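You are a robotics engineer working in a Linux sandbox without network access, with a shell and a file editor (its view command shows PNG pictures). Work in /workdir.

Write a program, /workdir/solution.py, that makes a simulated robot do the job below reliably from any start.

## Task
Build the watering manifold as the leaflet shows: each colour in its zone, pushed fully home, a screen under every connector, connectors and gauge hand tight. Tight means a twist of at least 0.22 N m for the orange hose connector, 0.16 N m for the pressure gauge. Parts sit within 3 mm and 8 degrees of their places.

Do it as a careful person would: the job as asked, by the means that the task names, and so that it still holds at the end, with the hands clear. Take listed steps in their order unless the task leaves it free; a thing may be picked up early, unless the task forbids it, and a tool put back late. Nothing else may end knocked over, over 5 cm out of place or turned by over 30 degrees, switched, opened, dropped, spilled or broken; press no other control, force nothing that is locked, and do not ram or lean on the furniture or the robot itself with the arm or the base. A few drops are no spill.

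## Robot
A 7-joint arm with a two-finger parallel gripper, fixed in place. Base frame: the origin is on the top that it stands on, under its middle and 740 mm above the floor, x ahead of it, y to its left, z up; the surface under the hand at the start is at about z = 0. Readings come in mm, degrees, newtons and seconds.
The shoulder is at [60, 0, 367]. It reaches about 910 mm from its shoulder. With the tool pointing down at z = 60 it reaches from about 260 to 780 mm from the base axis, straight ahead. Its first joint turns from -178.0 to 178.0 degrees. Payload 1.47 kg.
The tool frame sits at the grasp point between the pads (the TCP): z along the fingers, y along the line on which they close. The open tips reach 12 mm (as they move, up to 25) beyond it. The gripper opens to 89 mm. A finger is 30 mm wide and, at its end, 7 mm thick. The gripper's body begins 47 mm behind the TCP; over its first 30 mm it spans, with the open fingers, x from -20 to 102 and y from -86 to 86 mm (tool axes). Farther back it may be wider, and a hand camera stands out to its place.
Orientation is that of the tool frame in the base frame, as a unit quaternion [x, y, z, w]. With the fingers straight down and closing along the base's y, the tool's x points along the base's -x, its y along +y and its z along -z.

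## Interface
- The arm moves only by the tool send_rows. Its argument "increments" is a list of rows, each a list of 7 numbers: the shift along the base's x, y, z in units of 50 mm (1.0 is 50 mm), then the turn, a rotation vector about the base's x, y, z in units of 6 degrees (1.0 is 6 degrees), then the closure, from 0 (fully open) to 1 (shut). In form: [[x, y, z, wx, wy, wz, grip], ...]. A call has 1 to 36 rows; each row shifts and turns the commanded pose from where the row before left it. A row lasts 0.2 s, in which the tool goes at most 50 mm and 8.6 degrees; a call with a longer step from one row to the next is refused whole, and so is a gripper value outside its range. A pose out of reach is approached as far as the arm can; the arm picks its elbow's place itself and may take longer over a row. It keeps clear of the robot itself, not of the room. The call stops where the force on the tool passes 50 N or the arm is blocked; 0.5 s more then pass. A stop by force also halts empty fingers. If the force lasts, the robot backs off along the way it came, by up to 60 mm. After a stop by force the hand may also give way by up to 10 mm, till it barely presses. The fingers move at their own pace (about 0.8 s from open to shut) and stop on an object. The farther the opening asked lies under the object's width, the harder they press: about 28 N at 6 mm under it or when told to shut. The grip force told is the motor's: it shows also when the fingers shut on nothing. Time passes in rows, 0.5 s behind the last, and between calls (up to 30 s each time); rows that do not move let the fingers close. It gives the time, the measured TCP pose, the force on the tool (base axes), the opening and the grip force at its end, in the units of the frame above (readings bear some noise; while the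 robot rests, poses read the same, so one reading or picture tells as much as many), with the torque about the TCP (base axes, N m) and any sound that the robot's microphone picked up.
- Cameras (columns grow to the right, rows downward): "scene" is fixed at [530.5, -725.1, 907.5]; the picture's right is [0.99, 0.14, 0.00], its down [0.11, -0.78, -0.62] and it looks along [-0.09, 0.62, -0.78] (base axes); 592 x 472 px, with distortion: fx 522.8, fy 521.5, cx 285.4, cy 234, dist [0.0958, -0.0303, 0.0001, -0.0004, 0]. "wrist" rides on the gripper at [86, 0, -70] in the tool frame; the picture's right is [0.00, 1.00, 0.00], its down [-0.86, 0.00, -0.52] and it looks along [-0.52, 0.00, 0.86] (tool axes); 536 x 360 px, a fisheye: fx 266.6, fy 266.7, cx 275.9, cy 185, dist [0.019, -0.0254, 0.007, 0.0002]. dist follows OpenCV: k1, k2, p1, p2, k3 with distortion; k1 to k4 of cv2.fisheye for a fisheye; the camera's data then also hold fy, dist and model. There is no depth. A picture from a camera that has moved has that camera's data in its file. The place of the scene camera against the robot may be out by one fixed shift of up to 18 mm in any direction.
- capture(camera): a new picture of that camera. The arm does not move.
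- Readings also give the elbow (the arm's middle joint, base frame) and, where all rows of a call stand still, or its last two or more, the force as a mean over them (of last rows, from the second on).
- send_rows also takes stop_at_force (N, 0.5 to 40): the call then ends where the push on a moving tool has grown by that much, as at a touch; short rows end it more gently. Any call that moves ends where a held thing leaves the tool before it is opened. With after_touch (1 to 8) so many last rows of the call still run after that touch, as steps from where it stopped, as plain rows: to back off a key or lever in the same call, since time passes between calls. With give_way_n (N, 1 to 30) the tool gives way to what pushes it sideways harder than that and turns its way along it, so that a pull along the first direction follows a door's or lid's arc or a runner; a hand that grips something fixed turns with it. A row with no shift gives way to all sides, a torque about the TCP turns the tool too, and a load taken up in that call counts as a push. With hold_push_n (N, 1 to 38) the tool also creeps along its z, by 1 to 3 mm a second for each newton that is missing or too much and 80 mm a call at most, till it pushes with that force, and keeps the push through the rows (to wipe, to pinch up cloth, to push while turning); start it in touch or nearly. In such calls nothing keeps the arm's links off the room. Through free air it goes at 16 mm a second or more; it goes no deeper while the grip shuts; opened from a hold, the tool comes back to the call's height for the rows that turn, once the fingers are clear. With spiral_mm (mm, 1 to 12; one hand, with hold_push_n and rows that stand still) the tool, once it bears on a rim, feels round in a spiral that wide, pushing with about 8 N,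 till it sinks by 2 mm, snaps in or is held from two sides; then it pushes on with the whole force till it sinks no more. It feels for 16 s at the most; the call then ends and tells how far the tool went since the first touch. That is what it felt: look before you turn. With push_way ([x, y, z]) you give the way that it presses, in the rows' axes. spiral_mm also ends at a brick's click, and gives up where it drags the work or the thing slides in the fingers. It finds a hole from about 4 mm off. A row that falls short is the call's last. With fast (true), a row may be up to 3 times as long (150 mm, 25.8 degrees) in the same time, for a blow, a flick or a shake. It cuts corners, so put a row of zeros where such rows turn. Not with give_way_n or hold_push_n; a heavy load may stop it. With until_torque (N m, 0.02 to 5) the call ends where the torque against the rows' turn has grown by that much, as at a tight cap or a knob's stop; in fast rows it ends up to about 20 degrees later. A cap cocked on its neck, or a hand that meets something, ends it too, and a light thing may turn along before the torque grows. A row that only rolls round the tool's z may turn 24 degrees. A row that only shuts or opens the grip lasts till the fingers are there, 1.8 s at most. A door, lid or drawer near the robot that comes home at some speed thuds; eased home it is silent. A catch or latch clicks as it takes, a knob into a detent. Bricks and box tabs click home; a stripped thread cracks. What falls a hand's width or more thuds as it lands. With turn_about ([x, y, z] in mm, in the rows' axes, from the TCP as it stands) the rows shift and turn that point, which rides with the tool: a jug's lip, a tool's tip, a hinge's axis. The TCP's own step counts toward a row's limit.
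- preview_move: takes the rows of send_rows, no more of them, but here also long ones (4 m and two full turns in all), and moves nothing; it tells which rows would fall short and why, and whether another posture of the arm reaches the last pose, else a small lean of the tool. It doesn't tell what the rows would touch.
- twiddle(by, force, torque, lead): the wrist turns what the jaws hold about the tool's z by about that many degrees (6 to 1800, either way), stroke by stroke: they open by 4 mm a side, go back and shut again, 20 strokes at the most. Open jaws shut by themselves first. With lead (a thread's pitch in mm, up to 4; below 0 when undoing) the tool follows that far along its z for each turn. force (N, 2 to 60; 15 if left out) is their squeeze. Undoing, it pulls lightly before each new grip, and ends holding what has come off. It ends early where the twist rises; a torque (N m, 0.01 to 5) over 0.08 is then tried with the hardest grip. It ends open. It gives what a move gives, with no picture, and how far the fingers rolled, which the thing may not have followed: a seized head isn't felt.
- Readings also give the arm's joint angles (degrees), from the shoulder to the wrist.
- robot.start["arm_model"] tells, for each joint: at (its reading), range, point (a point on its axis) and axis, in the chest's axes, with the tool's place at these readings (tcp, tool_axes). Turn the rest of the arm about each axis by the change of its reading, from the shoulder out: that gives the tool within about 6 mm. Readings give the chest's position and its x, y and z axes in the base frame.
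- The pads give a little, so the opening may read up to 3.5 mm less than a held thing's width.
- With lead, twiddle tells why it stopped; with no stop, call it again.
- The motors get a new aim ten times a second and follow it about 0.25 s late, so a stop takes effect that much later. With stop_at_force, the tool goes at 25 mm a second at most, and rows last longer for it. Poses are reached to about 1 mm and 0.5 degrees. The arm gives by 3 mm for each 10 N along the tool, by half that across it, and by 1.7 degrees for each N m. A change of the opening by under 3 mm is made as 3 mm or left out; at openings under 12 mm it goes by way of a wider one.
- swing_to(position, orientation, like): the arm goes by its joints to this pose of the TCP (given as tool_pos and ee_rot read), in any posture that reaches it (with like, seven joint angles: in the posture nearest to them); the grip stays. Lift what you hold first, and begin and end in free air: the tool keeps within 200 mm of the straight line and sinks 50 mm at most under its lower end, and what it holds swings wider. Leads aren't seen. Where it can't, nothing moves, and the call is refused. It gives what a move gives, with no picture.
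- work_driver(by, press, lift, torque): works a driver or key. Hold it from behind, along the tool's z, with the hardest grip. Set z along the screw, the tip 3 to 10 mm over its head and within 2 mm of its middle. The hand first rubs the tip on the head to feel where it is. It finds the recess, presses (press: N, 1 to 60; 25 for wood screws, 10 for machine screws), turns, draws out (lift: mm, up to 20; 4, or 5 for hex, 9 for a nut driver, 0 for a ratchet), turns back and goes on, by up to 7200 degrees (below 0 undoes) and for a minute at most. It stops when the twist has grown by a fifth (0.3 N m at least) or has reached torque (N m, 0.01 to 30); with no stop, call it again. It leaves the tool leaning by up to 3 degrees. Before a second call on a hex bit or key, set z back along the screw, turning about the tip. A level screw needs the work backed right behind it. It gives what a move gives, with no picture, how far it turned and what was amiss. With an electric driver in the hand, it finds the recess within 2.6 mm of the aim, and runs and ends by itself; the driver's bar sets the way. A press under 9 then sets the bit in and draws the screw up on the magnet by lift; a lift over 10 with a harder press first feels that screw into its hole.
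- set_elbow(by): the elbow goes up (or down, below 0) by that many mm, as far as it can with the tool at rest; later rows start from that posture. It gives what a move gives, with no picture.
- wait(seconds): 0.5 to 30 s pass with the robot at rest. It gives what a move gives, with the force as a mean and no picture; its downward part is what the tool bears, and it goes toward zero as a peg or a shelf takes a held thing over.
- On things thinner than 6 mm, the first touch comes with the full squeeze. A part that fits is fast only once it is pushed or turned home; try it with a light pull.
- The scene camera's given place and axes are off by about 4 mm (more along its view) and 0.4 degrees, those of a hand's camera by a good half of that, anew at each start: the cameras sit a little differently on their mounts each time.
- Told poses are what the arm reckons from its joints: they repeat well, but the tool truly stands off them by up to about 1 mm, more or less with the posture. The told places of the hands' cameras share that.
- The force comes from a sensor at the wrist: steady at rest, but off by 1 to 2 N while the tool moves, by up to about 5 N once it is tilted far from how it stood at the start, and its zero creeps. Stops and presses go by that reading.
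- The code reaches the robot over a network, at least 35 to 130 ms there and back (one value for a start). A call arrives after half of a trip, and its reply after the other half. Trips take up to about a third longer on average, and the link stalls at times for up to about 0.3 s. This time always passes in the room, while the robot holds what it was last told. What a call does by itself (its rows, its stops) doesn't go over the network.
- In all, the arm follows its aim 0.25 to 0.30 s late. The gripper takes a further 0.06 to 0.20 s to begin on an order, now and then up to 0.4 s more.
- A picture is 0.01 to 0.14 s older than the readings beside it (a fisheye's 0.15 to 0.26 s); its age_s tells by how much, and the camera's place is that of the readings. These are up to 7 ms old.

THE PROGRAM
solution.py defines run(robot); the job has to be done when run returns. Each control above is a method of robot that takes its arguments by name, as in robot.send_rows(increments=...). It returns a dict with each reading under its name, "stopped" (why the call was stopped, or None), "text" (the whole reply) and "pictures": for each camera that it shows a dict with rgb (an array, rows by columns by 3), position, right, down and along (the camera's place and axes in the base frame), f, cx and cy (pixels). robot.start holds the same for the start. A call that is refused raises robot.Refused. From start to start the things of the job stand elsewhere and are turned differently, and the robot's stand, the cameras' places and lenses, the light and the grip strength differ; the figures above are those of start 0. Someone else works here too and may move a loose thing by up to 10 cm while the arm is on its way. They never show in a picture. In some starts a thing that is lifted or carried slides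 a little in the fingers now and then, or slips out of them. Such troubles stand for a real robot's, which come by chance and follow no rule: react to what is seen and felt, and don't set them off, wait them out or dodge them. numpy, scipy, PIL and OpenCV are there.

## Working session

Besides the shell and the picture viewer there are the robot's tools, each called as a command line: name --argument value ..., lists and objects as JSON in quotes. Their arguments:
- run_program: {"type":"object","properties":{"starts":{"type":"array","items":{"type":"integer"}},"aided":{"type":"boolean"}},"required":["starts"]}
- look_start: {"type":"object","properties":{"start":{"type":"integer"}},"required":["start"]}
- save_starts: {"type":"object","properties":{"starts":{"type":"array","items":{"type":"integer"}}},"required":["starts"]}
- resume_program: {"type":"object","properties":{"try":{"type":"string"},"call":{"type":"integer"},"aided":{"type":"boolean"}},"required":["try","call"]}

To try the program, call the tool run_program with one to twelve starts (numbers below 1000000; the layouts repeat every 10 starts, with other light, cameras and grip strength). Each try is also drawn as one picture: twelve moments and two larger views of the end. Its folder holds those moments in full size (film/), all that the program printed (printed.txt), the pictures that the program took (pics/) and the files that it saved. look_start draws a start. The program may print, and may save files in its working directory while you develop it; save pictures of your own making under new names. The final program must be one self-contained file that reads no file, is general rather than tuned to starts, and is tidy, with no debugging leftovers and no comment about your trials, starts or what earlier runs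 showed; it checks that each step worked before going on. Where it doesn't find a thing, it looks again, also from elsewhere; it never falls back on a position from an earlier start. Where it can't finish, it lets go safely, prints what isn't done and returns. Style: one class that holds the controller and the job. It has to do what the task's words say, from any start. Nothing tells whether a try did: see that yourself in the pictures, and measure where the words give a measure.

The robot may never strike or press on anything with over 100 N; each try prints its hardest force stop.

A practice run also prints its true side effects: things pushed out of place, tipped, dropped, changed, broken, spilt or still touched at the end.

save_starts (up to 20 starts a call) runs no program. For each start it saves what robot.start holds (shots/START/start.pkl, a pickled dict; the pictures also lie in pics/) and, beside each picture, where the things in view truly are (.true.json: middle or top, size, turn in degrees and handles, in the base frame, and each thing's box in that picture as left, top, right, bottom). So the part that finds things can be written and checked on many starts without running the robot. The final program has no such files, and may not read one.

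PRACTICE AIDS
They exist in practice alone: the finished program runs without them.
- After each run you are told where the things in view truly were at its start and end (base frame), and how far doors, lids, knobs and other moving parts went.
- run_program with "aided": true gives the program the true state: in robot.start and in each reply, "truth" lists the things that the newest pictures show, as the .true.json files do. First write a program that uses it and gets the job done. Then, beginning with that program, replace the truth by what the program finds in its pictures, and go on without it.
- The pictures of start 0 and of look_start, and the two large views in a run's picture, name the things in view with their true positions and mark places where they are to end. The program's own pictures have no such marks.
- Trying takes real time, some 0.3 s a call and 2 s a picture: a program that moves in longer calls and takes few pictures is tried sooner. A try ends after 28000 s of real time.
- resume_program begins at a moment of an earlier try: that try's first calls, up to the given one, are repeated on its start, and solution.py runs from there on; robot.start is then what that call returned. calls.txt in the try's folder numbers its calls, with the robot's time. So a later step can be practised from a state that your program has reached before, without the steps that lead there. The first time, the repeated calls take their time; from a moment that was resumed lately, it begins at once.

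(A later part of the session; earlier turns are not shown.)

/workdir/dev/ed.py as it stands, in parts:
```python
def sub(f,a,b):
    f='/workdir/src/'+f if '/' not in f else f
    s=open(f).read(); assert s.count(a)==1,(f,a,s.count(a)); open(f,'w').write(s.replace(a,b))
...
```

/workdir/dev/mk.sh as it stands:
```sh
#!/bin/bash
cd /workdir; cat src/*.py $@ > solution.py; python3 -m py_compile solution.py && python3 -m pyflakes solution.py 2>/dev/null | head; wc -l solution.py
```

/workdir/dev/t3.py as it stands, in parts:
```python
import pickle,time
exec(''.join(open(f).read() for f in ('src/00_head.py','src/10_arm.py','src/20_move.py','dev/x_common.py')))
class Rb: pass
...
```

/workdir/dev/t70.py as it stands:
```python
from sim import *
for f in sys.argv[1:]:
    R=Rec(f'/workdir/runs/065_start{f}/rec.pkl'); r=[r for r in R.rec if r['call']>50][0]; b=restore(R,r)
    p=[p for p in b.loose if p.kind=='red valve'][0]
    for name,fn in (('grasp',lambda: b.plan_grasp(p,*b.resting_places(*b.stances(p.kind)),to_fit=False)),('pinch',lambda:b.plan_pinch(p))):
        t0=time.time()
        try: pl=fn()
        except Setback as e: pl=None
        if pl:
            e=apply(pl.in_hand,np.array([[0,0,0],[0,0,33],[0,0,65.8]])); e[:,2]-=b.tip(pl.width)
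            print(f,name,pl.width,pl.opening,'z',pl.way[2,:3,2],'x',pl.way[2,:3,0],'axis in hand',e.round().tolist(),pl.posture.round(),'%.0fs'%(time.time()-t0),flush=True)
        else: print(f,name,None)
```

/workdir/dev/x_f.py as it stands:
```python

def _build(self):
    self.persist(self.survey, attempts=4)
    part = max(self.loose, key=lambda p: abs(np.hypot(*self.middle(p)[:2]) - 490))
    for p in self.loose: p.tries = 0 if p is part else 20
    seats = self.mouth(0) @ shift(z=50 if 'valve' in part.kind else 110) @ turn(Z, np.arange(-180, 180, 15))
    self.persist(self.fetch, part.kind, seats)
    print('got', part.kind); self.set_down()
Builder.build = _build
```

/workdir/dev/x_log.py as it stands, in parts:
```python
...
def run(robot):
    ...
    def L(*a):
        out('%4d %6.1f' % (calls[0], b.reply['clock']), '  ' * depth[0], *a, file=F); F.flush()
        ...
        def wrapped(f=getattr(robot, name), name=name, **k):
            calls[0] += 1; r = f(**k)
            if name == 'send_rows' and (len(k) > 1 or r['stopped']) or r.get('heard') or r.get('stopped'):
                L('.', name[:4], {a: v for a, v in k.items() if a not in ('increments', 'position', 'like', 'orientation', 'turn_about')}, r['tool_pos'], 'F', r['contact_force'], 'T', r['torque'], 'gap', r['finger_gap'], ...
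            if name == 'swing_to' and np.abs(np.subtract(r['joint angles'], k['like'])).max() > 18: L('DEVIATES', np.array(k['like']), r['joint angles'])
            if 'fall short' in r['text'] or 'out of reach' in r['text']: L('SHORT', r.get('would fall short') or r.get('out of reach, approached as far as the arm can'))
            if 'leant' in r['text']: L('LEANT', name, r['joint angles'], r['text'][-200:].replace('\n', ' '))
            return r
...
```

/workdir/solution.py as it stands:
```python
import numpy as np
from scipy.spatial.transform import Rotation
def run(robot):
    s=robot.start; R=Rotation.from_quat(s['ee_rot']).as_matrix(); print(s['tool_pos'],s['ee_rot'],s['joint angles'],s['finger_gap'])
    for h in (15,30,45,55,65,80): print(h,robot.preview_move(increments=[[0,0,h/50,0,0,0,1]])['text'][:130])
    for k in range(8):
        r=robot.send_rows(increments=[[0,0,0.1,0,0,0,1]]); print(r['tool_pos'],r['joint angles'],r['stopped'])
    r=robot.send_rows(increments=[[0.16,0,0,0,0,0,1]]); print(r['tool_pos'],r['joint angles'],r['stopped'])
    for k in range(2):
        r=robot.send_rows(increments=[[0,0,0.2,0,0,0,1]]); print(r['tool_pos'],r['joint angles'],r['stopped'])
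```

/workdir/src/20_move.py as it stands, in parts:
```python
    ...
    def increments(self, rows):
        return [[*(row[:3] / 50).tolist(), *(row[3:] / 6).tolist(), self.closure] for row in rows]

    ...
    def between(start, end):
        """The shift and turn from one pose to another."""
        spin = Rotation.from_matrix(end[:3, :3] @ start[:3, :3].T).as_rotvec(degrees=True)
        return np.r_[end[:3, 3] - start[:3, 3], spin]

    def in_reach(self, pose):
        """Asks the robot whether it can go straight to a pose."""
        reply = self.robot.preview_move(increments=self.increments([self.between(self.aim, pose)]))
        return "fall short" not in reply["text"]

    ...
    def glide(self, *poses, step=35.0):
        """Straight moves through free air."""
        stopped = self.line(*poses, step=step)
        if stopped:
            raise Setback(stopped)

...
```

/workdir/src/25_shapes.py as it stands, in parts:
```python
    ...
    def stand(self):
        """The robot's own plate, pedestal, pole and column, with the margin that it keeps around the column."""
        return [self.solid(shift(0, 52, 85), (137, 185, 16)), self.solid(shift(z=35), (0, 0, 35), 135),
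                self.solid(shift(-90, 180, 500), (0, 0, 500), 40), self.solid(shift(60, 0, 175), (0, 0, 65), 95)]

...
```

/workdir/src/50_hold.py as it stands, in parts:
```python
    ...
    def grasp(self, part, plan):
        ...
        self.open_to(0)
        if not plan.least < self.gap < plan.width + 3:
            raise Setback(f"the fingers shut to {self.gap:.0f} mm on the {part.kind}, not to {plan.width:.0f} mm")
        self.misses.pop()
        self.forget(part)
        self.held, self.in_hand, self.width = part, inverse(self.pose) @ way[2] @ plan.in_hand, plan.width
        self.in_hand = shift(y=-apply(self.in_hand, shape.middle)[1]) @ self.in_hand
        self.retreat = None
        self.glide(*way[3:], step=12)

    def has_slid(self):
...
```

View /workdir/v/base.png

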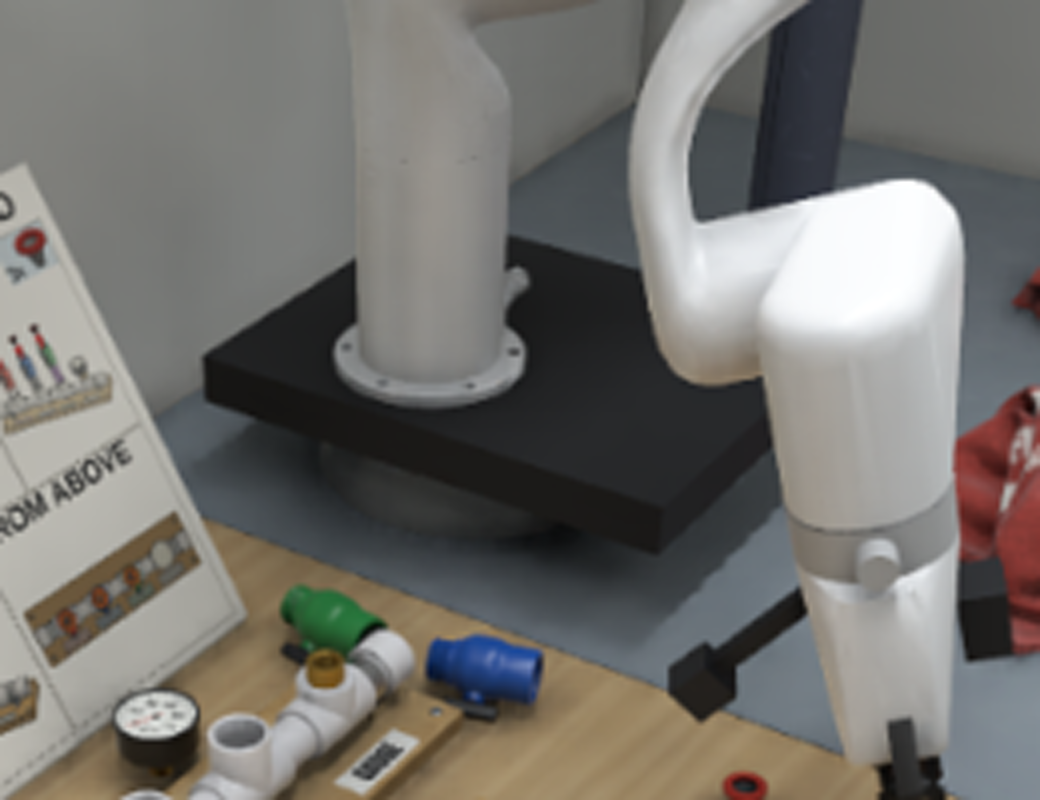

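```bash
cd /workdir/dev && export OMP_NUM_THREADS=1 OPENBLAS_NUM_THREADS=1 && python - <<'E'
from ed import *
sub('25_shapes.py','(0, 0, 65), 95)]','(0, 0, 65), 88)]')
sub('20_move.py','''self.increments([self.between(self.aim, pose)]))''','''self.increments([self.between(self.aim, pose) / 6] * 6))''')
sub('50_hold.py','''        self.glide(*way[3:], step=12)
''','''        self.glide(way[4] if self.in_reach(way[4]) else way[3], step=10)
''')
E
python - <<'E'
f='/workdir/dev/x_log.py'; s=open(f).read()
s=s.replace("            calls[0] += 1; r = f(**k)\n","            calls[0] += 1; r = f(**k)\n            if name == 'send_rows' and np.abs(r['joint angles'] - b.joints)[:6].max() > 22: L('JUMP', b.joints, r['joint angles'], r['tool_pos'])\n")
open(f,'w').write(s)
E
python t70.py 16 406 1016 > a.txt & python t70.py 1006 1026 1046; wait; grep pinch a.txt; cd ..; dev/mk.sh dev/x_f.py dev/x_log.py
```

```text
1006 grasp None
1006 pinch 26.0 34.0 z [-0.45 -0.2  -0.87] x [-0.14  0.98 -0.15] axis in hand [[-69.0, 0.0, 7.0], [-37.0, 0.0, 2.0], [-5.0, -0.0, -4.0]] [-18.  35.  33. 141. 147. -44. 131.] 22s
1026 grasp None
1026 pinch 26.0 34.0 z [-0.47 -0.2  -0.86] x [-0.16  0.98 -0.14] axis in hand [[-69.0, -1.0, 8.0], [-36.0, -0.0, 2.0], [-4.0, 0.0, -4.0]] [ 36.   3. -30. 166. -11.  42. -81.] 22s
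1046 grasp None
1046 pinch 26.0 34.0 z [-0.46 -0.15 -0.88] x [-0.15  0.98 -0.09] axis in hand [[-71.0, -1.0, 5.0], [-38.0, -1.0, 1.0], [-6.0, 0.0, -3.0]] [-21.  35.  33. 141. 149. -44. 125.] 18s
16 pinch 26.0 34.0 z [-0.56 -0.24 -0.8 ] x [-0.19  0.97 -0.16] axis in hand [[-68.0, -1.0, 10.0], [-35.0, -0.0, 4.0], [-3.0, 0.0, -2.0]] [  3.  10.   5. 159. -14.  48. -78.] 22s
406 pinch 26.0 34.0 z [-0.46 -0.25 -0.85] x [-0.17  0.97 -0.19] axis in hand [[-68.0, -0.0, 11.0], [-36.0, -0.0, 4.0], [-4.0, 0.0, -2.0]] [ 11.   3.  -3. 166. -15.  42. -74.] 19s
1016 pinch 26.0 34.0 z [-0.47 -0.21 -0.86] x [-0.17  0.98 -0.15] axis in hand [[-69.0, 0.0, 10.0], [-36.0, 0.0, 3.0], [-4.0, -0.0, -4.0]] [  57.   49.  -57.  141. -141.  -48.   47.] 20s
1780 solution.py
```

run_program --starts '[466,16,1056,6,1036,1046]' --aided true

```text
start 466: the program ran to its end; ended at 199 s after 94 calls; force stops 0; side effects: none; picture: runs/070_start466/film.png
truly, at the start (base frame, mm): filter screen middle [774.0, 96.0, 7.0], turned -157.0 degrees; filter screen middle [515.0, 378.0, 7.0], turned 61.0 degrees; filter screen middle [246.0, 334.0, 7.0], turned -55.0 degrees; white riser middle [409.0, 333.0, 11.0], turned -133.0 degrees; red shut-off valve middle [173.0, -63.0, 15.0], turned -176.0 degrees; orange hose connector middle [685.0, 149.0, 18.0], turned 75.0 degrees; grey riser middle [705.0, 225.0, 11.0], turned 91.0 degrees; blue shut-off valve middle [240.0, 156.0, 14.0], turned 16.0 degrees; orange hose connector middle [718.0, 16.0, 18.0], turned 7.0 degrees; purple riser middle [633.0, 335.0, 11.0], turned 54.0 degrees; green shut-off valve middle [252.0, 49.0, 14.0], turned -8.0 degrees; orange hose connector middle [320.0, 358.0, 18.0], turned 117.0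 degrees; pressure gauge middle [403.0, 39.0, 20.0], turned 114.0 degrees; plywood screen holder middle [460.0, 233.0, 11.0], turned 180.0 degrees
truly, at the end (base frame, mm): filter screen middle [774.0, 96.0, 7.0], turned -157.0 degrees; filter screen middle [515.0, 378.0, 7.0], turned 61.0 degrees; filter screen middle [246.0, 334.0, 7.0], turned -55.0 degrees; white riser middle [409.0, 333.0, 11.0], turned -133.0 degrees; red shut-off valve middle [260.0, 437.0, 14.0], turned -81.0 degrees; orange hose connector middle [685.0, 149.0, 18.0], turned 75.0 degrees; grey riser middle [705.0, 225.0, 11.0], turned 91.0 degrees; blue shut-off valve middle [240.0, 156.0, 14.0], turned 16.0 degrees; orange hose connector middle [718.0, 16.0, 18.0], turned 7.0 degrees; purple riser middle [633.0, 335.0, 11.0], turned 54.0 degrees; green shut-off valve middle [252.0, 49.0, 14.0], turned -8.0 degrees; orange hose connector middle [320.0, 358.0, 18.0], turned 117.0 degrees; pressure gauge middle [403.0, 39.0, 20.0], turned 114.0 degrees; plywood screen holder middle [460.0, 233.0, 11.0], turned 180.0 degrees; unfolded red t-shirt middle [-118.0, 383.0, 26.0], its own corners (two of the hem, then the upper outer ends) [[-141.0, 438.0, 6.0], [-94.0, 413.0, 2.0], [-152.0, 374.0, 1.0], [28.0, 385.0, 7.0]], the middle of its top edge [-80.0, 344.0, 2.0], 20% lying open
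89 got red valve
calls 94 clock 198.6 cpu 91

start 16: the program ran to its end; ended at 187 s after 93 calls; force stops 0; side effects: none; picture: runs/070_start16/film.png
truly, at the start (base frame, mm): filter screen middle [774.0, 96.0, 7.0], turned -157.0 degrees; filter screen middle [515.0, 378.0, 7.0], turned 61.0 degrees; filter screen middle [246.0, 334.0, 7.0], turned -55.0 degrees; white riser middle [409.0, 333.0, 11.0], turned -133.0 degrees; red shut-off valve middle [173.0, -63.0, 15.0], turned -176.0 degrees; orange hose connector middle [685.0, 149.0, 18.0], turned 75.0 degrees; grey riser middle [705.0, 225.0, 11.0], turned 91.0 degrees; blue shut-off valve middle [240.0, 156.0, 14.0], turned 16.0 degrees; orange hose connector middle [718.0, 16.0, 18.0], turned 7.0 degrees; purple riser middle [633.0, 335.0, 11.0], turned 54.0 degrees; green shut-off valve middle [252.0, 49.0, 14.0], turned -8.0 degrees; orange hose connector middle [320.0, 358.0, 18.0], turned 117.0 degrees; pressure gauge middle [403.0, 39.0, 20.0], turned 114.0 degrees; manifold leaflet middle [460.0, -112.0, 131.0], turned 179.0 degrees; plywood screen holder middle [460.0, 233.0, 11.0], turned 180.0 degrees
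truly, at the end (base frame, mm): filter screen middle [774.0, 96.0, 7.0], turned -157.0 degrees; filter screen middle [515.0, 378.0, 7.0], turned 61.0 degrees; filter screen middle [246.0, 334.0, 7.0], turned -55.0 degrees; white riser middle [409.0, 333.0, 11.0], turned -133.0 degrees; red shut-off valve middle [259.0, 437.0, 14.0], turned -81.0 degrees; orange hose connector middle [685.0, 149.0, 18.0], turned 75.0 degrees; grey riser middle [705.0, 225.0, 11.0], turned 91.0 degrees; blue shut-off valve middle [240.0, 156.0, 14.0], turned 16.0 degrees; orange hose connector middle [718.0, 16.0, 18.0], turned 7.0 degrees; purple riser middle [633.0, 335.0, 11.0], turned 54.0 degrees; green shut-off valve middle [252.0, 49.0, 14.0], turned -8.0 degrees; orange hose connector middle [320.0, 358.0, 18.0], turned 117.0 degrees; pressure gauge middle [403.0, 39.0, 20.0], turned 114.0 degrees; plywood screen holder middle [460.0, 233.0, 11.0], turned 180.0 degrees; unfolded red t-shirt middle [-118.0, 383.0, 26.0], its own corners (two of the hem, then the upper outer ends) [[-141.0, 438.0, 6.0], [-94.0, 413.0, 2.0], [-152.0, 374.0, 1.0], [28.0, 385.0, 7.0]], the middle of its top edge [-80.0, 344.0, 2.0], 20% lying open
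88 got red valve
calls 93 clock 186.8 cpu 86

start 1056: the program ran to its end; ended at 199 s after 95 calls; force stops 0; side effects: none; picture: runs/070_start1056/film.png
truly, at the start (base frame, mm): filter screen middle [774.0, 96.0, 7.0], turned -157.0 degrees; filter screen middle [515.0, 378.0, 7.0], turned 61.0 degrees; filter screen middle [246.0, 334.0, 7.0], turned -55.0 degrees; white riser middle [409.0, 333.0, 11.0], turned -133.0 degrees; red shut-off valve middle [173.0, -63.0, 15.0], turned -176.0 degrees; orange hose connector middle [685.0, 149.0, 18.0], turned 75.0 degrees; grey riser middle [705.0, 225.0, 11.0], turned 91.0 degrees; blue shut-off valve middle [240.0, 156.0, 14.0], turned 16.0 degrees; orange hose connector middle [718.0, 16.0, 18.0], turned 7.0 degrees; purple riser middle [633.0, 335.0, 11.0], turned 54.0 degrees; green shut-off valve middle [252.0, 49.0, 14.0], turned -8.0 degrees; orange hose connector middle [320.0, 358.0, 18.0], turned 117.0 degrees; pressure gauge middle [403.0, 39.0, 20.0], turned 114.0 degrees; plywood screen holder middle [460.0, 233.0, 11.0], turned 180.0 degrees
truly, at the end (base frame, mm): filter screen middle [774.0, 96.0, 7.0], turned -157.0 degrees; filter screen middle [515.0, 378.0, 7.0], turned 61.0 degrees; filter screen middle [246.0, 334.0, 7.0], turned -55.0 degrees; white riser middle [409.0, 333.0, 11.0], turned -133.0 degrees; red shut-off valve middle [261.0, 449.0, 14.0], turned 99.0 degrees; orange hose connector middle [685.0, 149.0, 18.0], turned 75.0 degrees; grey riser middle [705.0, 225.0, 11.0], turned 91.0 degrees; blue shut-off valve middle [240.0, 156.0, 14.0], turned 16.0 degrees; orange hose connector middle [718.0, 16.0, 18.0], turned 7.0 degrees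; purple riser middle [633.0, 335.0, 11.0], turned 54.0 degrees; green shut-off valve middle [252.0, 49.0, 14.0], turned -8.0 degrees; orange hose connector middle [320.0, 358.0, 18.0], turned 117.0 degrees; pressure gauge middle [403.0, 39.0, 20.0], turned 114.0 degrees; plywood screen holder middle [460.0, 233.0, 11.0], turned 180.0 degrees; unfolded red t-shirt middle [-118.0, 383.0, 26.0], its own corners (two of the hem, then the upper outer ends) [[-141.0, 438.0, 6.0], [-94.0, 413.0, 2.0], [-152.0, 374.0, 1.0], [28.0, 385.0, 7.0]], the middle of its top edge [-80.0, 344.0, 2.0], 20% lying open
90 got red valve
calls 95 clock 198.7 cpu 91

start 6: the program ran to its end; ended at 187 s after 91 calls; force stops 0; side effects: none; picture: runs/070_start6/film.png
truly, at the start (base frame, mm): filter screen middle [774.0, 96.0, 7.0], turned -157.0 degrees; filter screen middle [515.0, 378.0, 7.0], turned 61.0 degrees; filter screen middle [246.0, 334.0, 7.0], turned -55.0 degrees; white riser middle [409.0, 333.0, 11.0], turned -133.0 degrees; red shut-off valve middle [173.0, -63.0, 15.0], turned -176.0 degrees; orange hose connector middle [685.0, 149.0, 18.0], turned 75.0 degrees; grey riser middle [705.0, 225.0, 11.0], turned 91.0 degrees; blue shut-off valve middle [240.0, 156.0, 14.0], turned 16.0 degrees; orange hose connector middle [718.0, 16.0, 18.0], turned 7.0 degrees; purple riser middle [633.0, 335.0, 11.0], turned 54.0 degrees; green shut-off valve middle [252.0, 49.0, 14.0], turned -8.0 degrees; orange hose connector middle [320.0, 358.0, 18.0], turned 117.0 degrees; pressure gauge middle [403.0, 39.0, 20.0], turned 114.0 degrees; manifold leaflet middle [460.0, -112.0, 131.0], turned 179.0 degrees
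truly, at the end (base frame, mm): filter screen middle [774.0, 96.0, 7.0], turned -157.0 degrees; filter screen middle [515.0, 378.0, 7.0], turned 61.0 degrees; filter screen middle [246.0, 334.0, 7.0], turned -55.0 degrees; white riser middle [409.0, 333.0, 11.0], turned -133.0 degrees; red shut-off valve middle [263.0, 438.0, 14.0], turned -82.0 degrees; orange hose connector middle [685.0, 149.0, 18.0], turned 75.0 degrees; grey riser middle [705.0, 225.0, 11.0], turned 91.0 degrees; blue shut-off valve middle [240.0, 156.0, 14.0], turned 16.0 degrees; orange hose connector middle [718.0, 16.0, 18.0], turned 7.0 degrees; purple riser middle [633.0, 335.0, 11.0], turned 54.0 degrees; green shut-off valve middle [252.0, 49.0, 14.0], turned -8.0 degrees; orange hose connector middle [320.0, 358.0, 18.0], turned 117.0 degrees; pressure gauge middle [403.0, 39.0, 20.0], turned 114.0 degrees; plywood screen holder middle [460.0, 233.0, 11.0], turned 180.0 degrees; unfolded red t-shirt middle [-118.0, 383.0, 26.0], its own corners (two of the hem, then the upper outer ends) [[-141.0, 438.0, 6.0], [-94.0, 413.0, 2.0], [-152.0, 374.0, 1.0], [28.0, 385.0, 7.0]], the middle of its top edge [-80.0, 344.0, 2.0], 20% lying open
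86 got red valve
calls 91 clock 187.2 cpu 88

start 1036: the program ran to its end; ended at 209 s after 104 calls; force stops 0; side effects: none; picture: runs/070_start1036/film.png
truly, at the start (base frame, mm): filter screen middle [774.0, 96.0, 7.0], turned -157.0 degrees; filter screen middle [515.0, 378.0, 7.0], turned 61.0 degrees; filter screen middle [246.0, 334.0, 7.0], turned -55.0 degrees; white riser middle [409.0, 333.0, 11.0], turned -133.0 degrees; red shut-off valve middle [173.0, -63.0, 15.0], turned -176.0 degrees; orange hose connector middle [685.0, 149.0, 18.0], turned 75.0 degrees; grey riser middle [705.0, 225.0, 11.0], turned 91.0 degrees; blue shut-off valve middle [240.0, 156.0, 14.0], turned 16.0 degrees; orange hose connector middle [718.0, 16.0, 18.0], turned 7.0 degrees; purple riser middle [633.0, 335.0, 11.0], turned 54.0 degrees; green shut-off valve middle [252.0, 49.0, 14.0], turned -8.0 degrees; orange hose connector middle [320.0, 358.0, 18.0], turned 117.0 degrees; pressure gauge middle [403.0, 39.0, 20.0], turned 114.0 degrees; plywood screen holder middle [460.0, 233.0, 11.0], turned 180.0 degrees
truly, at the end (base frame, mm): filter screen middle [774.0, 96.0, 7.0], turned -157.0 degrees; filter screen middle [515.0, 378.0, 7.0], turned 61.0 degrees; filter screen middle [246.0, 334.0, 7.0], turned -55.0 degrees; white riser middle [409.0, 333.0, 11.0], turned -133.0 degrees; red shut-off valve middle [260.0, 453.0, 14.0], turned 100.0 degrees; orange hose connector middle [685.0, 149.0, 18.0], turned 75.0 degrees; grey riser middle [705.0, 225.0, 11.0], turned 91.0 degrees; blue shut-off valve middle [240.0, 156.0, 14.0], turned 16.0 degrees; orange hose connector middle [718.0, 16.0, 18.0], turned 7.0 degrees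; purple riser middle [633.0, 335.0, 11.0], turned 54.0 degrees; green shut-off valve middle [252.0, 49.0, 14.0], turned -8.0 degrees; orange hose connector middle [320.0, 358.0, 18.0], turned 117.0 degrees; pressure gauge middle [403.0, 39.0, 20.0], turned 114.0 degrees; plywood screen holder middle [460.0, 233.0, 11.0], turned 180.0 degrees; unfolded red t-shirt middle [-118.0, 383.0, 26.0], its own corners (two of the hem, then the upper outer ends) [[-141.0, 438.0, 6.0], [-94.0, 413.0, 2.0], [-152.0, 374.0, 1.0], [28.0, 385.0, 7.0]], the middle of its top edge [-80.0, 344.0, 2.0], 20% lying open
99 got red valve
calls 104 clock 208.7 cpu 100

start 1046: the program ran to its end; ended at 188 s after 93 calls; force stops 0; side effects: none; picture: runs/070_start1046/film.png
truly, at the start (base frame, mm): filter screen middle [774.0, 96.0, 7.0], turned -157.0 degrees; filter screen middle [515.0, 378.0, 7.0], turned 61.0 degrees; filter screen middle [246.0, 334.0, 7.0], turned -55.0 degrees; white riser middle [409.0, 333.0, 11.0], turned -133.0 degrees; red shut-off valve middle [173.0, -63.0, 15.0], turned -176.0 degrees; orange hose connector middle [685.0, 149.0, 18.0], turned 75.0 degrees; grey riser middle [705.0, 225.0, 11.0], turned 91.0 degrees; blue shut-off valve middle [240.0, 156.0, 14.0], turned 16.0 degrees; orange hose connector middle [718.0, 16.0, 18.0], turned 7.0 degrees; purple riser middle [633.0, 335.0, 11.0], turned 54.0 degrees; green shut-off valve middle [252.0, 49.0, 14.0], turned -8.0 degrees; orange hose connector middle [320.0, 358.0, 18.0], turned 117.0 degrees; pressure gauge middle [403.0, 39.0, 20.0], turned 114.0 degrees; plywood screen holder middle [460.0, 233.0, 11.0], turned 180.0 degrees
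truly, at the end (base frame, mm): filter screen middle [774.0, 96.0, 7.0], turned -157.0 degrees; filter screen middle [515.0, 378.0, 7.0], turned 61.0 degrees; filter screen middle [246.0, 334.0, 7.0], turned -55.0 degrees; white riser middle [409.0, 333.0, 11.0], turned -133.0 degrees; red shut-off valve middle [262.0, 450.0, 14.0], turned 99.0 degrees; orange hose connector middle [685.0, 149.0, 18.0], turned 75.0 degrees; grey riser middle [705.0, 225.0, 11.0], turned 91.0 degrees; blue shut-off valve middle [240.0, 156.0, 14.0], turned 16.0 degrees; orange hose connector middle [718.0, 16.0, 18.0], turned 7.0 degrees; purple riser middle [633.0, 335.0, 11.0], turned 54.0 degrees; green shut-off valve middle [252.0, 49.0, 14.0], turned -8.0 degrees; orange hose connector middle [320.0, 358.0, 18.0], turned 117.0 degrees; pressure gauge middle [403.0, 39.0, 20.0], turned 114.0 degrees; plywood screen holder middle [460.0, 233.0, 11.0], turned 180.0 degrees; unfolded red t-shirt middle [-118.0, 383.0, 26.0], its own corners (two of the hem, then the upper outer ends) [[-141.0, 438.0, 6.0], [-94.0, 413.0, 2.0], [-152.0, 374.0, 1.0], [28.0, 385.0, 7.0]], the middle of its top edge [-80.0, 344.0, 2.0], 20% lying open
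88 got red valve
calls 93 clock 187.6 cpu 88
```

```bash
cd /workdir && grep -E "LEANT|SHORT|DEVIATES|JUMP" runs/070_*/log.txt | cut -c1-250; dev/mk.sh dev/x_log.py
```

```text
1771 solution.py
```

run_program --starts '[500,511,522,533,544,555,566,577,588,599]'

```text
start 500: the program ran to its end; ended at 2136 s after 1312 calls; force stops 1, the hardest at 50 N; side effects: none; picture: runs/071_start500/film.png
truly, at the start (base frame, mm): filter screen middle [271.0, -112.0, 9.0], turned -98.0 degrees; filter screen middle [426.0, 260.0, 9.0], turned -134.0 degrees; filter screen middle [524.0, -161.0, 8.0], turned -78.0 degrees; white riser middle [481.0, 110.0, 13.0], turned 27.0 degrees; red shut-off valve middle [469.0, -308.0, 16.0], turned 68.0 degrees; orange hose connector middle [349.0, 134.0, 20.0], turned 77.0 degrees; grey riser middle [439.0, -69.0, 13.0], turned 34.0 degrees; blue shut-off valve middle [698.0, -292.0, 16.0], turned 153.0 degrees; orange hose connector middle [491.0, 249.0, 20.0], turned 44.0 degrees; purple riser middle [648.0, -52.0, 13.0], turned 22.0 degrees; green shut-off valve middle [725.0, -144.0, 19.0], turned -105.0 degrees; orange hose connector middle [874.0, -121.0, 20.0], turned 150.0 degrees; pressure gauge middle [617.0, -225.0, 22.0], turned -131.0 degrees; plywood screen holder middle [465.0, -158.0, 13.0], turned -45.0 degrees
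truly, at the end (base frame, mm): white riser middle [465.0, 12.0, 84.0], turned -85.0 degrees; red shut-off valve middle [460.0, 7.0, 129.0], turned -46.0 degrees; orange hose connector middle [465.0, 12.0, 172.0], turned -57.0 degrees; grey riser middle [521.0, -45.0, 91.0], turned -89.0 degrees; blue shut-off valve middle [516.0, -49.0, 143.0], turned -45.0 degrees; orange hose connector middle [521.0, -44.0, 186.0], turned -71.0 degrees; purple riser middle [578.0, -101.0, 98.0], turned -80.0 degrees; green shut-off valve middle [573.0, -106.0, 157.0], turned -46.0 degrees; orange hose connector middle [578.0, -102.0, 200.0], turned -52.0 degrees; pressure gauge middle [634.0, -158.0, 83.0], turned -106.0 degrees; plywood screen holder middle [464.0, -158.0, 13.0], turned -45.0 degrees; manifold leaflet middle [711.0, 89.0, 133.0], turned -45.0 degrees
228 Setback: the white riser has not gone home
444 Setback: the purple riser has not gone home
668 Setback: the fingers met something on their way to the green valve
1312 The manifold is built.
calls 1312 clock 2136.0 cpu 200

start 511: the program ran to its end; ended at 2098 s after 1306 calls; force stops 0; side effects: none; picture: runs/071_start511/film.png
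truly, at the start (base frame, mm): filter screen middle [387.0, 176.0, 9.0], turned -10.0 degrees; filter screen middle [298.0, 70.0, 9.0], turned 89.0 degrees; filter screen middle [448.0, 141.0, 9.0], turned 110.0 degrees; white riser middle [556.0, 33.0, 13.0], turned 35.0 degrees; red shut-off valve middle [648.0, -52.0, 16.0], turned 133.0 degrees; orange hose connector middle [296.0, -174.0, 20.0], turned -7.0 degrees; grey riser middle [395.0, 86.0, 13.0], turned 110.0 degrees; blue shut-off valve middle [726.0, -116.0, 16.0], turned -19.0 degrees; orange hose connector middle [226.0, -105.0, 20.0], turned -82.0 degrees; purple riser middle [340.0, -14.0, 13.0], turned 14.0 degrees; green shut-off valve middle [707.0, -273.0, 16.0], turned -47.0 degrees; orange hose connector middle [388.0, -226.0, 20.0], turned 88.0 degrees; pressure gauge middle [489.0, -349.0, 22.0], turned 63.0 degrees; plywood screen holder middle [465.0, -158.0, 13.0], turned -45.0 degrees; manifold leaflet middle [711.0, 89.0, 133.0], turned -45.0 degrees
truly, at the end (base frame, mm): white riser middle [465.0, 12.0, 84.0], turned -70.0 degrees; red shut-off valve middle [460.0, 7.0, 129.0], turned -45.0 degrees; orange hose connector middle [521.0, -44.0, 186.0], turned -85.0 degrees; grey riser middle [521.0, -45.0, 91.0], turned -132.0 degrees; blue shut-off valve middle [516.0, -49.0, 143.0], turned -46.0 degrees; orange hose connector middle [578.0, -101.0, 200.0], turned 56.0 degrees; purple riser middle [578.0, -101.0, 98.0], turned -93.0 degrees; green shut-off valve middle [573.0, -106.0, 157.0], turned -45.0 degrees; orange hose connector middle [464.0, 12.0, 172.0], turned -126.0 degrees; pressure gauge middle [634.0, -158.0, 83.0], turned 114.0 degrees; plywood screen holder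 middle [465.0, -158.0, 13.0], turned -45.0 degrees; manifold leaflet middle [711.0, 89.0, 133.0], turned -45.0 degrees
225 Setback: the white riser has not gone home
372 Setback: the grey riser has not gone home
889 Setback: the connector has taken a twist of only 0.23 N m
1074 Setback: the connector has taken a twist of only 0.24 N m
1306 The manifold is built.
calls 1306 clock 2098.0 cpu 181

start 522: the program ran to its end; ended at 2433 s after 1395 calls; force stops 0; side effects: none; picture: runs/071_start522/film.png
truly, at the start (base frame, mm): filter screen middle [570.0, 243.0, 7.0], turned 10.0 degrees; filter screen middle [363.0, 126.0, 7.0], turned -149.0 degrees; filter screen middle [407.0, -24.0, 7.0], turned -169.0 degrees; white riser middle [711.0, 258.0, 11.0], turned -162.0 degrees; red shut-off valve middle [218.0, 172.0, 14.0], turned 81.0 degrees; orange hose connector middle [460.0, -5.0, 18.0], turned -70.0 degrees; grey riser middle [587.0, 323.0, 11.0], turned -55.0 degrees; blue shut-off valve middle [346.0, -20.0, 14.0], turned 1.0 degrees; orange hose connector middle [675.0, 72.0, 18.0], turned 149.0 degrees; purple riser middle [618.0, -6.0, 11.0], turned 94.0 degrees; green shut-off valve middle [294.0, 366.0, 14.0], turned 180.0 degrees; orange hose connector middle [459.0, 296.0, 18.0], turned 144.0 degrees; pressure gauge middle [317.0, 270.0, 20.0], turned 60.0 degrees; plywood screen holder middle [460.0, 183.0, 11.0], turned 180.0 degrees; manifold leaflet middle [460.0, -166.0, 131.0], turned -180.0 degrees
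truly, at the end (base frame, mm): white riser middle [580.0, 63.0, 82.0], turned 75.0 degrees; red shut-off valve middle [580.0, 70.0, 127.0], turned 180.0 degrees; orange hose connector middle [420.0, 64.0, 198.0], turned -164.0 degrees; grey riser middle [500.0, 63.0, 89.0], turned 61.0 degrees; blue shut-off valve middle [500.0, 70.0, 141.0], turned 177.0 degrees; orange hose connector middle [581.0, 64.0, 170.0], turned -21.0 degrees; purple riser middle [420.0, 63.0, 96.0], turned 51.0 degrees; green shut-off valve middle [420.0, 70.0, 155.0], turned -179.0 degrees; orange hose connector middle [500.0, 63.0, 184.0], turned 0.0 degrees; pressure gauge middle [340.0, 63.0, 81.0], turned 97.0 degrees; plywood screen holder middle [460.0, 183.0, 11.0], turned 180.0 degrees; manifold leaflet middle [460.0, -166.0, 131.0], turned 180.0 degrees
150 Setback: the white riser has been moved
235 Setback: the white riser has not gone home
375 Setback: the grey riser has not gone home
518 Setback: the purple riser has not gone home
544 Setback: the purple riser slipped out of the fingers
689 Setback: the blue valve slipped out of the fingers
1395 The manifold is built.
calls 1395 clock 2433.2 cpu 229

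start 533: the program ran to its end; ended at 2397 s after 1474 calls; force stops 0; side effects: none; picture: runs/071_start533/film.png
truly, at the start (base frame, mm): filter screen middle [720.0, -163.0, 9.0], turned 123.0 degrees; filter screen middle [461.0, -271.0, 9.0], turned -120.0 degrees; filter screen middle [560.0, -176.0, 9.0], turned -140.0 degrees; white riser middle [269.0, -139.0, 13.0], turned -108.0 degrees; red shut-off valve middle [817.0, -177.0, 16.0], turned -123.0 degrees; orange hose connector middle [299.0, 62.0, 20.0], turned 124.0 degrees; grey riser middle [538.0, 37.0, 13.0], turned 34.0 degrees; blue shut-off valve middle [380.0, -205.0, 16.0], turned -104.0 degrees; orange hose connector middle [220.0, -8.0, 20.0], turned 178.0 degrees; purple riser middle [417.0, 149.0, 13.0], turned -104.0 degrees; green shut-off valve middle [566.0, -369.0, 16.0], turned 96.0 degrees; orange hose connector middle [737.0, -245.0, 20.0], turned 126.0 degrees; pressure gauge middle [677.0, -103.0, 22.0], turned 43.0 degrees; plywood screen holder middle [465.0, -158.0, 13.0], turned -45.0 degrees
truly, at the end (base frame, mm): white riser middle [465.0, 12.0, 84.0], turned 18.0 degrees; red shut-off valve middle [460.0, 7.0, 129.0], turned -45.0 degrees; orange hose connector middle [465.0, 12.0, 172.0], turned 49.0 degrees; grey riser middle [521.0, -45.0, 91.0], turned -92.0 degrees; blue shut-off valve middle [517.0, -49.0, 143.0], turned -46.0 degrees; orange hose connector middle [522.0, -45.0, 186.0], turned 166.0 degrees; purple riser middle [578.0, -101.0, 98.0], turned -75.0 degrees; green shut-off valve middle [573.0, -106.0, 157.0], turned -45.0 degrees; orange hose connector middle [578.0, -101.0, 200.0], turned 175.0 degrees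; pressure gauge middle [634.0, -158.0, 83.0], turned -106.0 degrees; plywood screen holder middle [465.0, -158.0, 13.0], turned -45.0 degrees; manifold leaflet middle [691.0, 101.0, 133.0], turned -46.0 degrees
65 Setback: the gauge slipped out of the fingers
186 Setback: the fingers shut to 0 mm on the white riser, not to 27 mm
269 Setback: the white riser has not gone home
356 Setback: the fingers met something on their way to the grey riser
447 Setback: the grey riser has not gone home
600 Setback: the purple riser has not gone home
1474 The manifold is built.
calls 1474 clock 2397.3 cpu 223

start 544: the program ran to its end; ended at 2245 s after 1353 calls; force stops 1, the hardest at 50 N; side effects: none; picture: runs/071_start544/film.png
truly, at the start (base frame, mm): filter screen middle [40.0, -429.0, 9.0], turned 151.0 degrees; filter screen middle [322.0, -190.0, 9.0], turned -19.0 degrees; filter screen middle [320.0, -256.0, 9.0], turned -162.0 degrees; white riser middle [100.0, -345.0, 13.0], turned 85.0 degrees; red shut-off valve middle [38.0, -700.0, 16.0], turned 171.0 degrees; orange hose connector middle [374.0, -455.0, 20.0], turned 136.0 degrees; grey riser middle [374.0, -335.0, 13.0], turned -35.0 degrees; blue shut-off valve middle [45.0, -513.0, 16.0], turned 52.0 degrees; orange hose connector middle [80.0, -280.0, 20.0], turned 82.0 degrees; purple riser middle [149.0, -219.0, 13.0], turned 158.0 degrees; green shut-off valve middle [197.0, -705.0, 16.0], turned 6.0 degrees; orange hose connector middle [86.0, -607.0, 20.0], turned 38.0 degrees; pressure gauge middle [271.0, -712.0, 22.0], turned -93.0 degrees; plywood screen holder middle [167.0, -490.0, 13.0], turned -90.0 degrees; yellow stem plug middle [145.0, -145.0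, 7.0], turned 90.0 degrees; yellow tube middle [252.0, -145.0, 5.0]
truly, at the end (base frame, mm): white riser middle [287.0, -370.0, 84.0], turned -133.0 degrees; red shut-off valve middle [281.0, -370.0, 129.0], turned -90.0 degrees; orange hose connector middle [287.0, -530.0, 200.0], turned -114.0 degrees; grey riser middle [287.0, -450.0, 91.0], turned -172.0 degrees; blue shut-off valve middle [281.0, -450.0, 143.0], turned -90.0 degrees; orange hose connector middle [288.0, -450.0, 186.0], turned 72.0 degrees; purple riser middle [287.0, -530.0, 98.0], turned -167.0 degrees; green shut-off valve middle [281.0, -530.0, 157.0], turned -90.0 degrees; orange hose connector middle [288.0, -370.0, 172.0], turned 69.0 degrees; pressure gauge middle [287.0, -610.0, 83.0], turned 93.0 degrees; plywood screen holder middle [167.0, -490.0, 13.0], turned -90.0 degrees; manifold leaflet middle [516.0, -490.0, 133.0], turned -90.0 degrees
320 Setback: the grey riser has not gone home
353 Setback: the grey riser has slid in the fingers
502 Setback: the purple riser has not gone home
884 Setback: the fingers met something on their way to the connector
1353 The manifold is built.
calls 1353 clock 2244.6 cpu 196

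start 555: the program ran to its end; ended at 2160 s after 1326 calls; force stops 0; side effects: none; picture: runs/071_start555/film.png
truly, at the start (base frame, mm): filter screen middle [420.0, 328.0, 7.0], turned 71.0 degrees; filter screen middle [794.0, -49.0, 7.0], turned 132.0 degrees; filter screen middle [785.0, 204.0, 7.0], turned 14.0 degrees; white riser middle [755.0, 52.0, 11.0], turned -154.0 degrees; red shut-off valve middle [506.0, -10.0, 17.0], turned 115.0 degrees; orange hose connector middle [718.0, 164.0, 18.0], turned -27.0 degrees; grey riser middle [644.0, 361.0, 11.0], turned 28.0 degrees; blue shut-off valve middle [413.0, -24.0, 14.0], turned 168.0 degrees; orange hose connector middle [687.0, 277.0, 18.0], turned 130.0 degrees; purple riser middle [523.0, 284.0, 11.0], turned -124.0 degrees; green shut-off valve middle [251.0, -21.0, 14.0], turned -60.0 degrees; orange hose connector middle [336.0, 139.0, 18.0], turned -102.0 degrees; pressure gauge middle [339.0, 332.0, 20.0], turned 106.0 degrees; plywood screen holder middle [510.0, 183.0, 11.0], turned 180.0 degrees; manifold leaflet middle [529.0, -169.0, 131.0], turned 180.0 degrees
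truly, at the end (base frame, mm): white riser middle [630.0, 63.0, 82.0], turned 107.0 degrees; red shut-off valve middle [630.0, 70.0, 127.0], turned -180.0 degrees; orange hose connector middle [550.0, 63.0, 184.0], turned -86.0 degrees; grey riser middle [550.0, 63.0, 89.0], turned 91.0 degrees; blue shut-off valve middle [550.0, 70.0, 141.0], turned 180.0 degrees; orange hose connector middle [470.0, 63.0, 198.0], turned -45.0 degrees; purple riser middle [470.0, 63.0, 96.0], turned 101.0 degrees; green shut-off valve middle [470.0, 70.0, 155.0], turned 178.0 degrees; orange hose connector middle [631.0, 63.0, 170.0], turned -21.0 degrees; pressure gauge middle [390.0, 63.0, 81.0], turned -170.0 degrees; plywood screen holder middle [510.0, 183.0, 11.0], turned 180.0 degrees; manifold leaflet middle [529.0, -169.0, 131.0], turned 180.0 degrees
162 Setback: the white riser has slid in the fingers
249 Setback: the grey riser has slid in the fingers
339 Setback: the grey riser has not gone home
482 Setback: the purple riser has not gone home
1107 Setback: the connector has taken a twist of only 0.21 N m
1326 The manifold is built.
calls 1326 clock 2160.3 cpu 175

start 566: the program ran to its end; ended at 2544 s after 1410 calls; force stops 0; side effects: none; picture: runs/071_start566/film.png
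truly, at the start (base frame, mm): filter screen middle [774.0, 96.0, 7.0], turned -157.0 degrees; filter screen middle [515.0, 378.0, 7.0], turned 61.0 degrees; filter screen middle [246.0, 334.0, 7.0], turned -55.0 degrees; white riser middle [409.0, 333.0, 11.0], turned -133.0 degrees; red shut-off valve middle [173.0, -63.0, 15.0], turned -176.0 degrees; orange hose connector middle [685.0, 149.0, 18.0], turned 75.0 degrees; grey riser middle [705.0, 225.0, 11.0], turned 91.0 degrees; blue shut-off valve middle [240.0, 156.0, 14.0], turned 16.0 degrees; orange hose connector middle [718.0, 16.0, 18.0], turned 7.0 degrees; purple riser middle [633.0, 335.0, 11.0], turned 54.0 degrees; green shut-off valve middle [252.0, 49.0, 14.0], turned -8.0 degrees; orange hose connector middle [320.0, 358.0, 18.0], turned 117.0 degrees; pressure gauge middle [403.0, 39.0, 20.0], turned 114.0 degrees; manifold leaflet middle [460.0, -112.0, 131.0], turned 179.0 degrees
truly, at the end (base frame, mm): white riser middle [580.0, 113.0, 82.0], turned 107.0 degrees; red shut-off valve middle [580.0, 120.0, 127.0], turned 179.0 degrees; orange hose connector middle [580.0, 113.0, 170.0], turned -106.0 degrees; grey riser middle [500.0, 113.0, 89.0], turned 86.0 degrees; blue shut-off valve middle [500.0, 120.0, 141.0], turned -180.0 degrees; orange hose connector middle [501.0, 114.0, 184.0], turned -48.0 degrees; purple riser middle [420.0, 113.0, 96.0], turned 84.0 degrees; green shut-off valve middle [420.0, 120.0, 155.0], turned -180.0 degrees; orange hose connector middle [420.0, 113.0, 198.0], turned -115.0 degrees; pressure gauge middle [340.0, 113.0, 81.0], turned 161.0 degrees; plywood screen holder middle [460.0, 233.0, 11.0], turned 180.0 degrees; manifold leaflet middle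 [460.0, -112.0, 131.0], turned 179.0 degrees
597 Setback: the screen is not in its place
650 Setback: the fingers shut to 0 mm on the screen, not to 25 mm
724 Setback: the screen has been moved
745 Setback: the fingers met something on their way to the screen
765 Setback: the fingers met something on their way to the screen
1031 Setback: the connector has taken a twist of only 0.24 N m
1410 The manifold is built.
calls 1410 clock 2543.6 cpu 405

start 577: the program ran to its end; ended at 1965 s after 1181 calls; force stops 0; side effects: none; picture: runs/071_start577/film.png
truly, at the start (base frame, mm): filter screen middle [572.0, 171.0, 7.0], turned 152.0 degrees; filter screen middle [379.0, 220.0, 15.0], turned 58.0 degrees; filter screen middle [675.0, 303.0, 7.0], turned -123.0 degrees; white riser middle [630.0, 409.0, 11.0], turned 156.0 degrees; red shut-off valve middle [442.0, 37.0, 17.0], turned 88.0 degrees; orange hose connector middle [674.0, 51.0, 18.0], turned -53.0 degrees; grey riser middle [614.0, 225.0, 11.0], turned 100.0 degrees; blue shut-off valve middle [209.0, 183.0, 14.0], turned -108.0 degrees; orange hose connector middle [520.0, 309.0, 18.0], turned -6.0 degrees; purple riser middle [373.0, 349.0, 11.0], turned 43.0 degrees; green shut-off valve middle [294.0, 18.0, 14.0], turned -131.0 degrees; orange hose connector middle [203.0, 103.0, 18.0], turned -90.0 degrees; pressure gauge middle [309.0, 196.0, 20.0], turned -62.0 degrees; unfolded red t-shirt middle [-168.0, 383.0, 26.0], its own corners (two of the hem, then the upper outer ends) [[-191.0, 438.0, 6.0], [-144.0, 413.0, 2.0], [-202.0, 374.0, 1.0], [-22.0, 385.0, 7.0]], the middle of its top edge [-130.0, 344.0, 2.0], 20% lying open; plywood screen holder middle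 [410.0, 233.0, 11.0], turned 180.0 degrees
truly, at the end (base frame, mm): white riser middle [530.0, 113.0, 82.0], turned 88.0 degrees; red shut-off valve middle [530.0, 120.0, 127.0], turned 178.0 degrees; orange hose connector middle [530.0, 113.0, 170.0], turned -176.0 degrees; grey riser middle [450.0, 113.0, 89.0], turned 82.0 degrees; blue shut-off valve middle [450.0, 120.0, 141.0], turned -180.0 degrees; orange hose connector middle [450.0, 113.0, 184.0], turned 162.0 degrees; purple riser middle [370.0, 113.0, 96.0], turned 63.0 degrees; green shut-off valve middle [370.0, 120.0, 155.0], turned -180.0 degrees; orange hose connector middle [370.0, 114.0, 198.0], turned -136.0 degrees; pressure gauge middle [290.0, 113.0, 81.0], turned 13.0 degrees; plywood screen holder middle [410.0, 233.0, 11.0], turned 180.0 degrees; manifold leaflet middle [410.0, -116.0, 131.0], turned -180.0 degrees
220 Setback: the white riser has not gone home
1181 The manifold is built.
calls 1181 clock 1965.0 cpu 166

start 588: the program ran to its end; ended at 1953 s after 1181 calls; force stops 1, the hardest at 50 N; side effects: none; picture: runs/071_start588/film.png
truly, at the start (base frame, mm): filter screen middle [347.0, -229.0, 9.0], turned -79.0 degrees; filter screen middle [119.0, -170.0, 9.0], turned 38.0 degrees; filter screen middle [431.0, 146.0, 9.0], turned 177.0 degrees; white riser middle [545.0, 34.0, 13.0], turned 171.0 degrees; red shut-off valve middle [195.0, -302.0, 16.0], turned -149.0 degrees; orange hose connector middle [361.0, 142.0, 20.0], turned 144.0 degrees; grey riser middle [437.0, -143.0, 13.0], turned 113.0 degrees; blue shut-off valve middle [214.0, 12.0, 16.0], turned -39.0 degrees; orange hose connector middle [691.0, -65.0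, 20.0], turned 76.0 degrees; purple riser middle [491.0, 106.0, 13.0], turned -69.0 degrees; green shut-off valve middle [252.0, -405.0, 16.0], turned -135.0 degrees; orange hose connector middle [278.0, 60.0, 20.0], turned 160.0 degrees; pressure gauge middle [403.0, 38.0, 22.0], turned 53.0 degrees; manifold leaflet middle [513.0, -287.0, 133.0], turned -135.0 degrees; plywood screen holder middle [267.0, -40.0, 13.0], turned -135.0 degrees; yellow stem plug middle [646.0, 68.0, 7.0], turned 45.0 degrees
truly, at the end (base frame, mm): white riser middle [436.0, -40.0, 84.0], turned 70.0 degrees; red shut-off valve middle [431.0, -36.0, 129.0], turned -136.0 degrees; orange hose connector middle [379.0, -97.0, 186.0], turned 37.0 degrees; grey riser middle [380.0, -97.0, 91.0], turned -118.0 degrees; blue shut-off valve middle [375.0, -92.0, 143.0], turned -135.0 degrees; orange hose connector middle [436.0, -40.0, 172.0], turned -97.0 degrees; purple riser middle [323.0, -154.0, 98.0], turned -97.0 degrees; green shut-off valve middle [319.0, -149.0, 157.0], turned -135.0 degrees; orange hose connector middle [324.0, -154.0, 200.0], turned 59.0 degrees; pressure gauge middle [267.0, -210.0, 83.0], turned 146.0 degrees; plywood screen holder middle [267.0, -40.0, 13.0], turned -135.0 degrees; manifold leaflet middle [513.0, -287.0, 133.0], turned -135.0 degrees
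326 Setback: the purple riser has not gone home
467 Setback: the arm cannot get there
1181 The manifold is built.
calls 1181 clock 1952.7 cpu 185

start 599: the program ran to its end; ended at 2101 s after 1273 calls; force stops 0; side effects: none; picture: runs/071_start599/film.png
truly, at the start (base frame, mm): filter screen middle [262.0, 226.0, 7.0], turned -34.0 degrees; filter screen middle [359.0, 255.0, 7.0], turned 115.0 degrees; filter screen middle [503.0, -23.0, 7.0], turned -158.0 degrees; white riser middle [524.0, 309.0, 11.0], turned 7.0 degrees; red shut-off valve middle [189.0, -28.0, 14.0], turned -51.0 degrees; orange hose connector middle [740.0, 140.0, 18.0], turned -96.0 degrees; grey riser middle [785.0, -104.0, 11.0], turned 70.0 degrees; blue shut-off valve middle [423.0, -16.0, 18.0], turned -132.0 degrees; orange hose connector middle [719.0, 65.0, 18.0], turned 134.0 degrees; purple riser middle [587.0, 130.0, 11.0], turned 90.0 degrees; green shut-off valve middle [367.0, 367.0, 14.0], turned -17.0 degrees; orange hose connector middle [457.0, 258.0, 18.0], turned -98.0 degrees; pressure gauge middle [657.0, 224.0, 20.0], turned 68.0 degrees; manifold leaflet middle [460.0, -166.0, 131.0], turned -180.0 degrees; plywood screen holder middle [460.0, 183.0, 11.0], turned 180.0 degrees
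truly, at the end (base frame, mm): white riser middle [580.0, 63.0, 82.0], turned 85.0 degrees; red shut-off valve middle [580.0, 70.0, 127.0], turned -179.0 degrees; orange hose connector middle [500.0, 63.0, 184.0], turned 138.0 degrees; grey riser middle [500.0, 63.0, 89.0], turned 32.0 degrees; blue shut-off valve middle [500.0, 70.0, 141.0], turned 179.0 degrees; orange hose connector middle [580.0, 63.0, 170.0], turned -147.0 degrees; purple riser middle [420.0, 63.0, 96.0], turned 97.0 degrees; green shut-off valve middle [420.0, 70.0, 155.0], turned 180.0 degrees; orange hose connector middle [420.0, 63.0, 198.0], turned 83.0 degrees; pressure gauge middle [340.0, 63.0, 81.0], turned 149.0 degrees; plywood screen holder middle [460.0, 183.0, 11.0], turned 180.0 degrees; manifold leaflet middle [460.0, -166.0, 131.0], turned -180.0 degrees
216 Setback: the white riser has not gone home
366 Setback: the grey riser has not gone home
903 Setback: the connector has taken a twist of only 0.26 N m
1273 The manifold is built.
calls 1273 clock 2101.4 cpu 187
```

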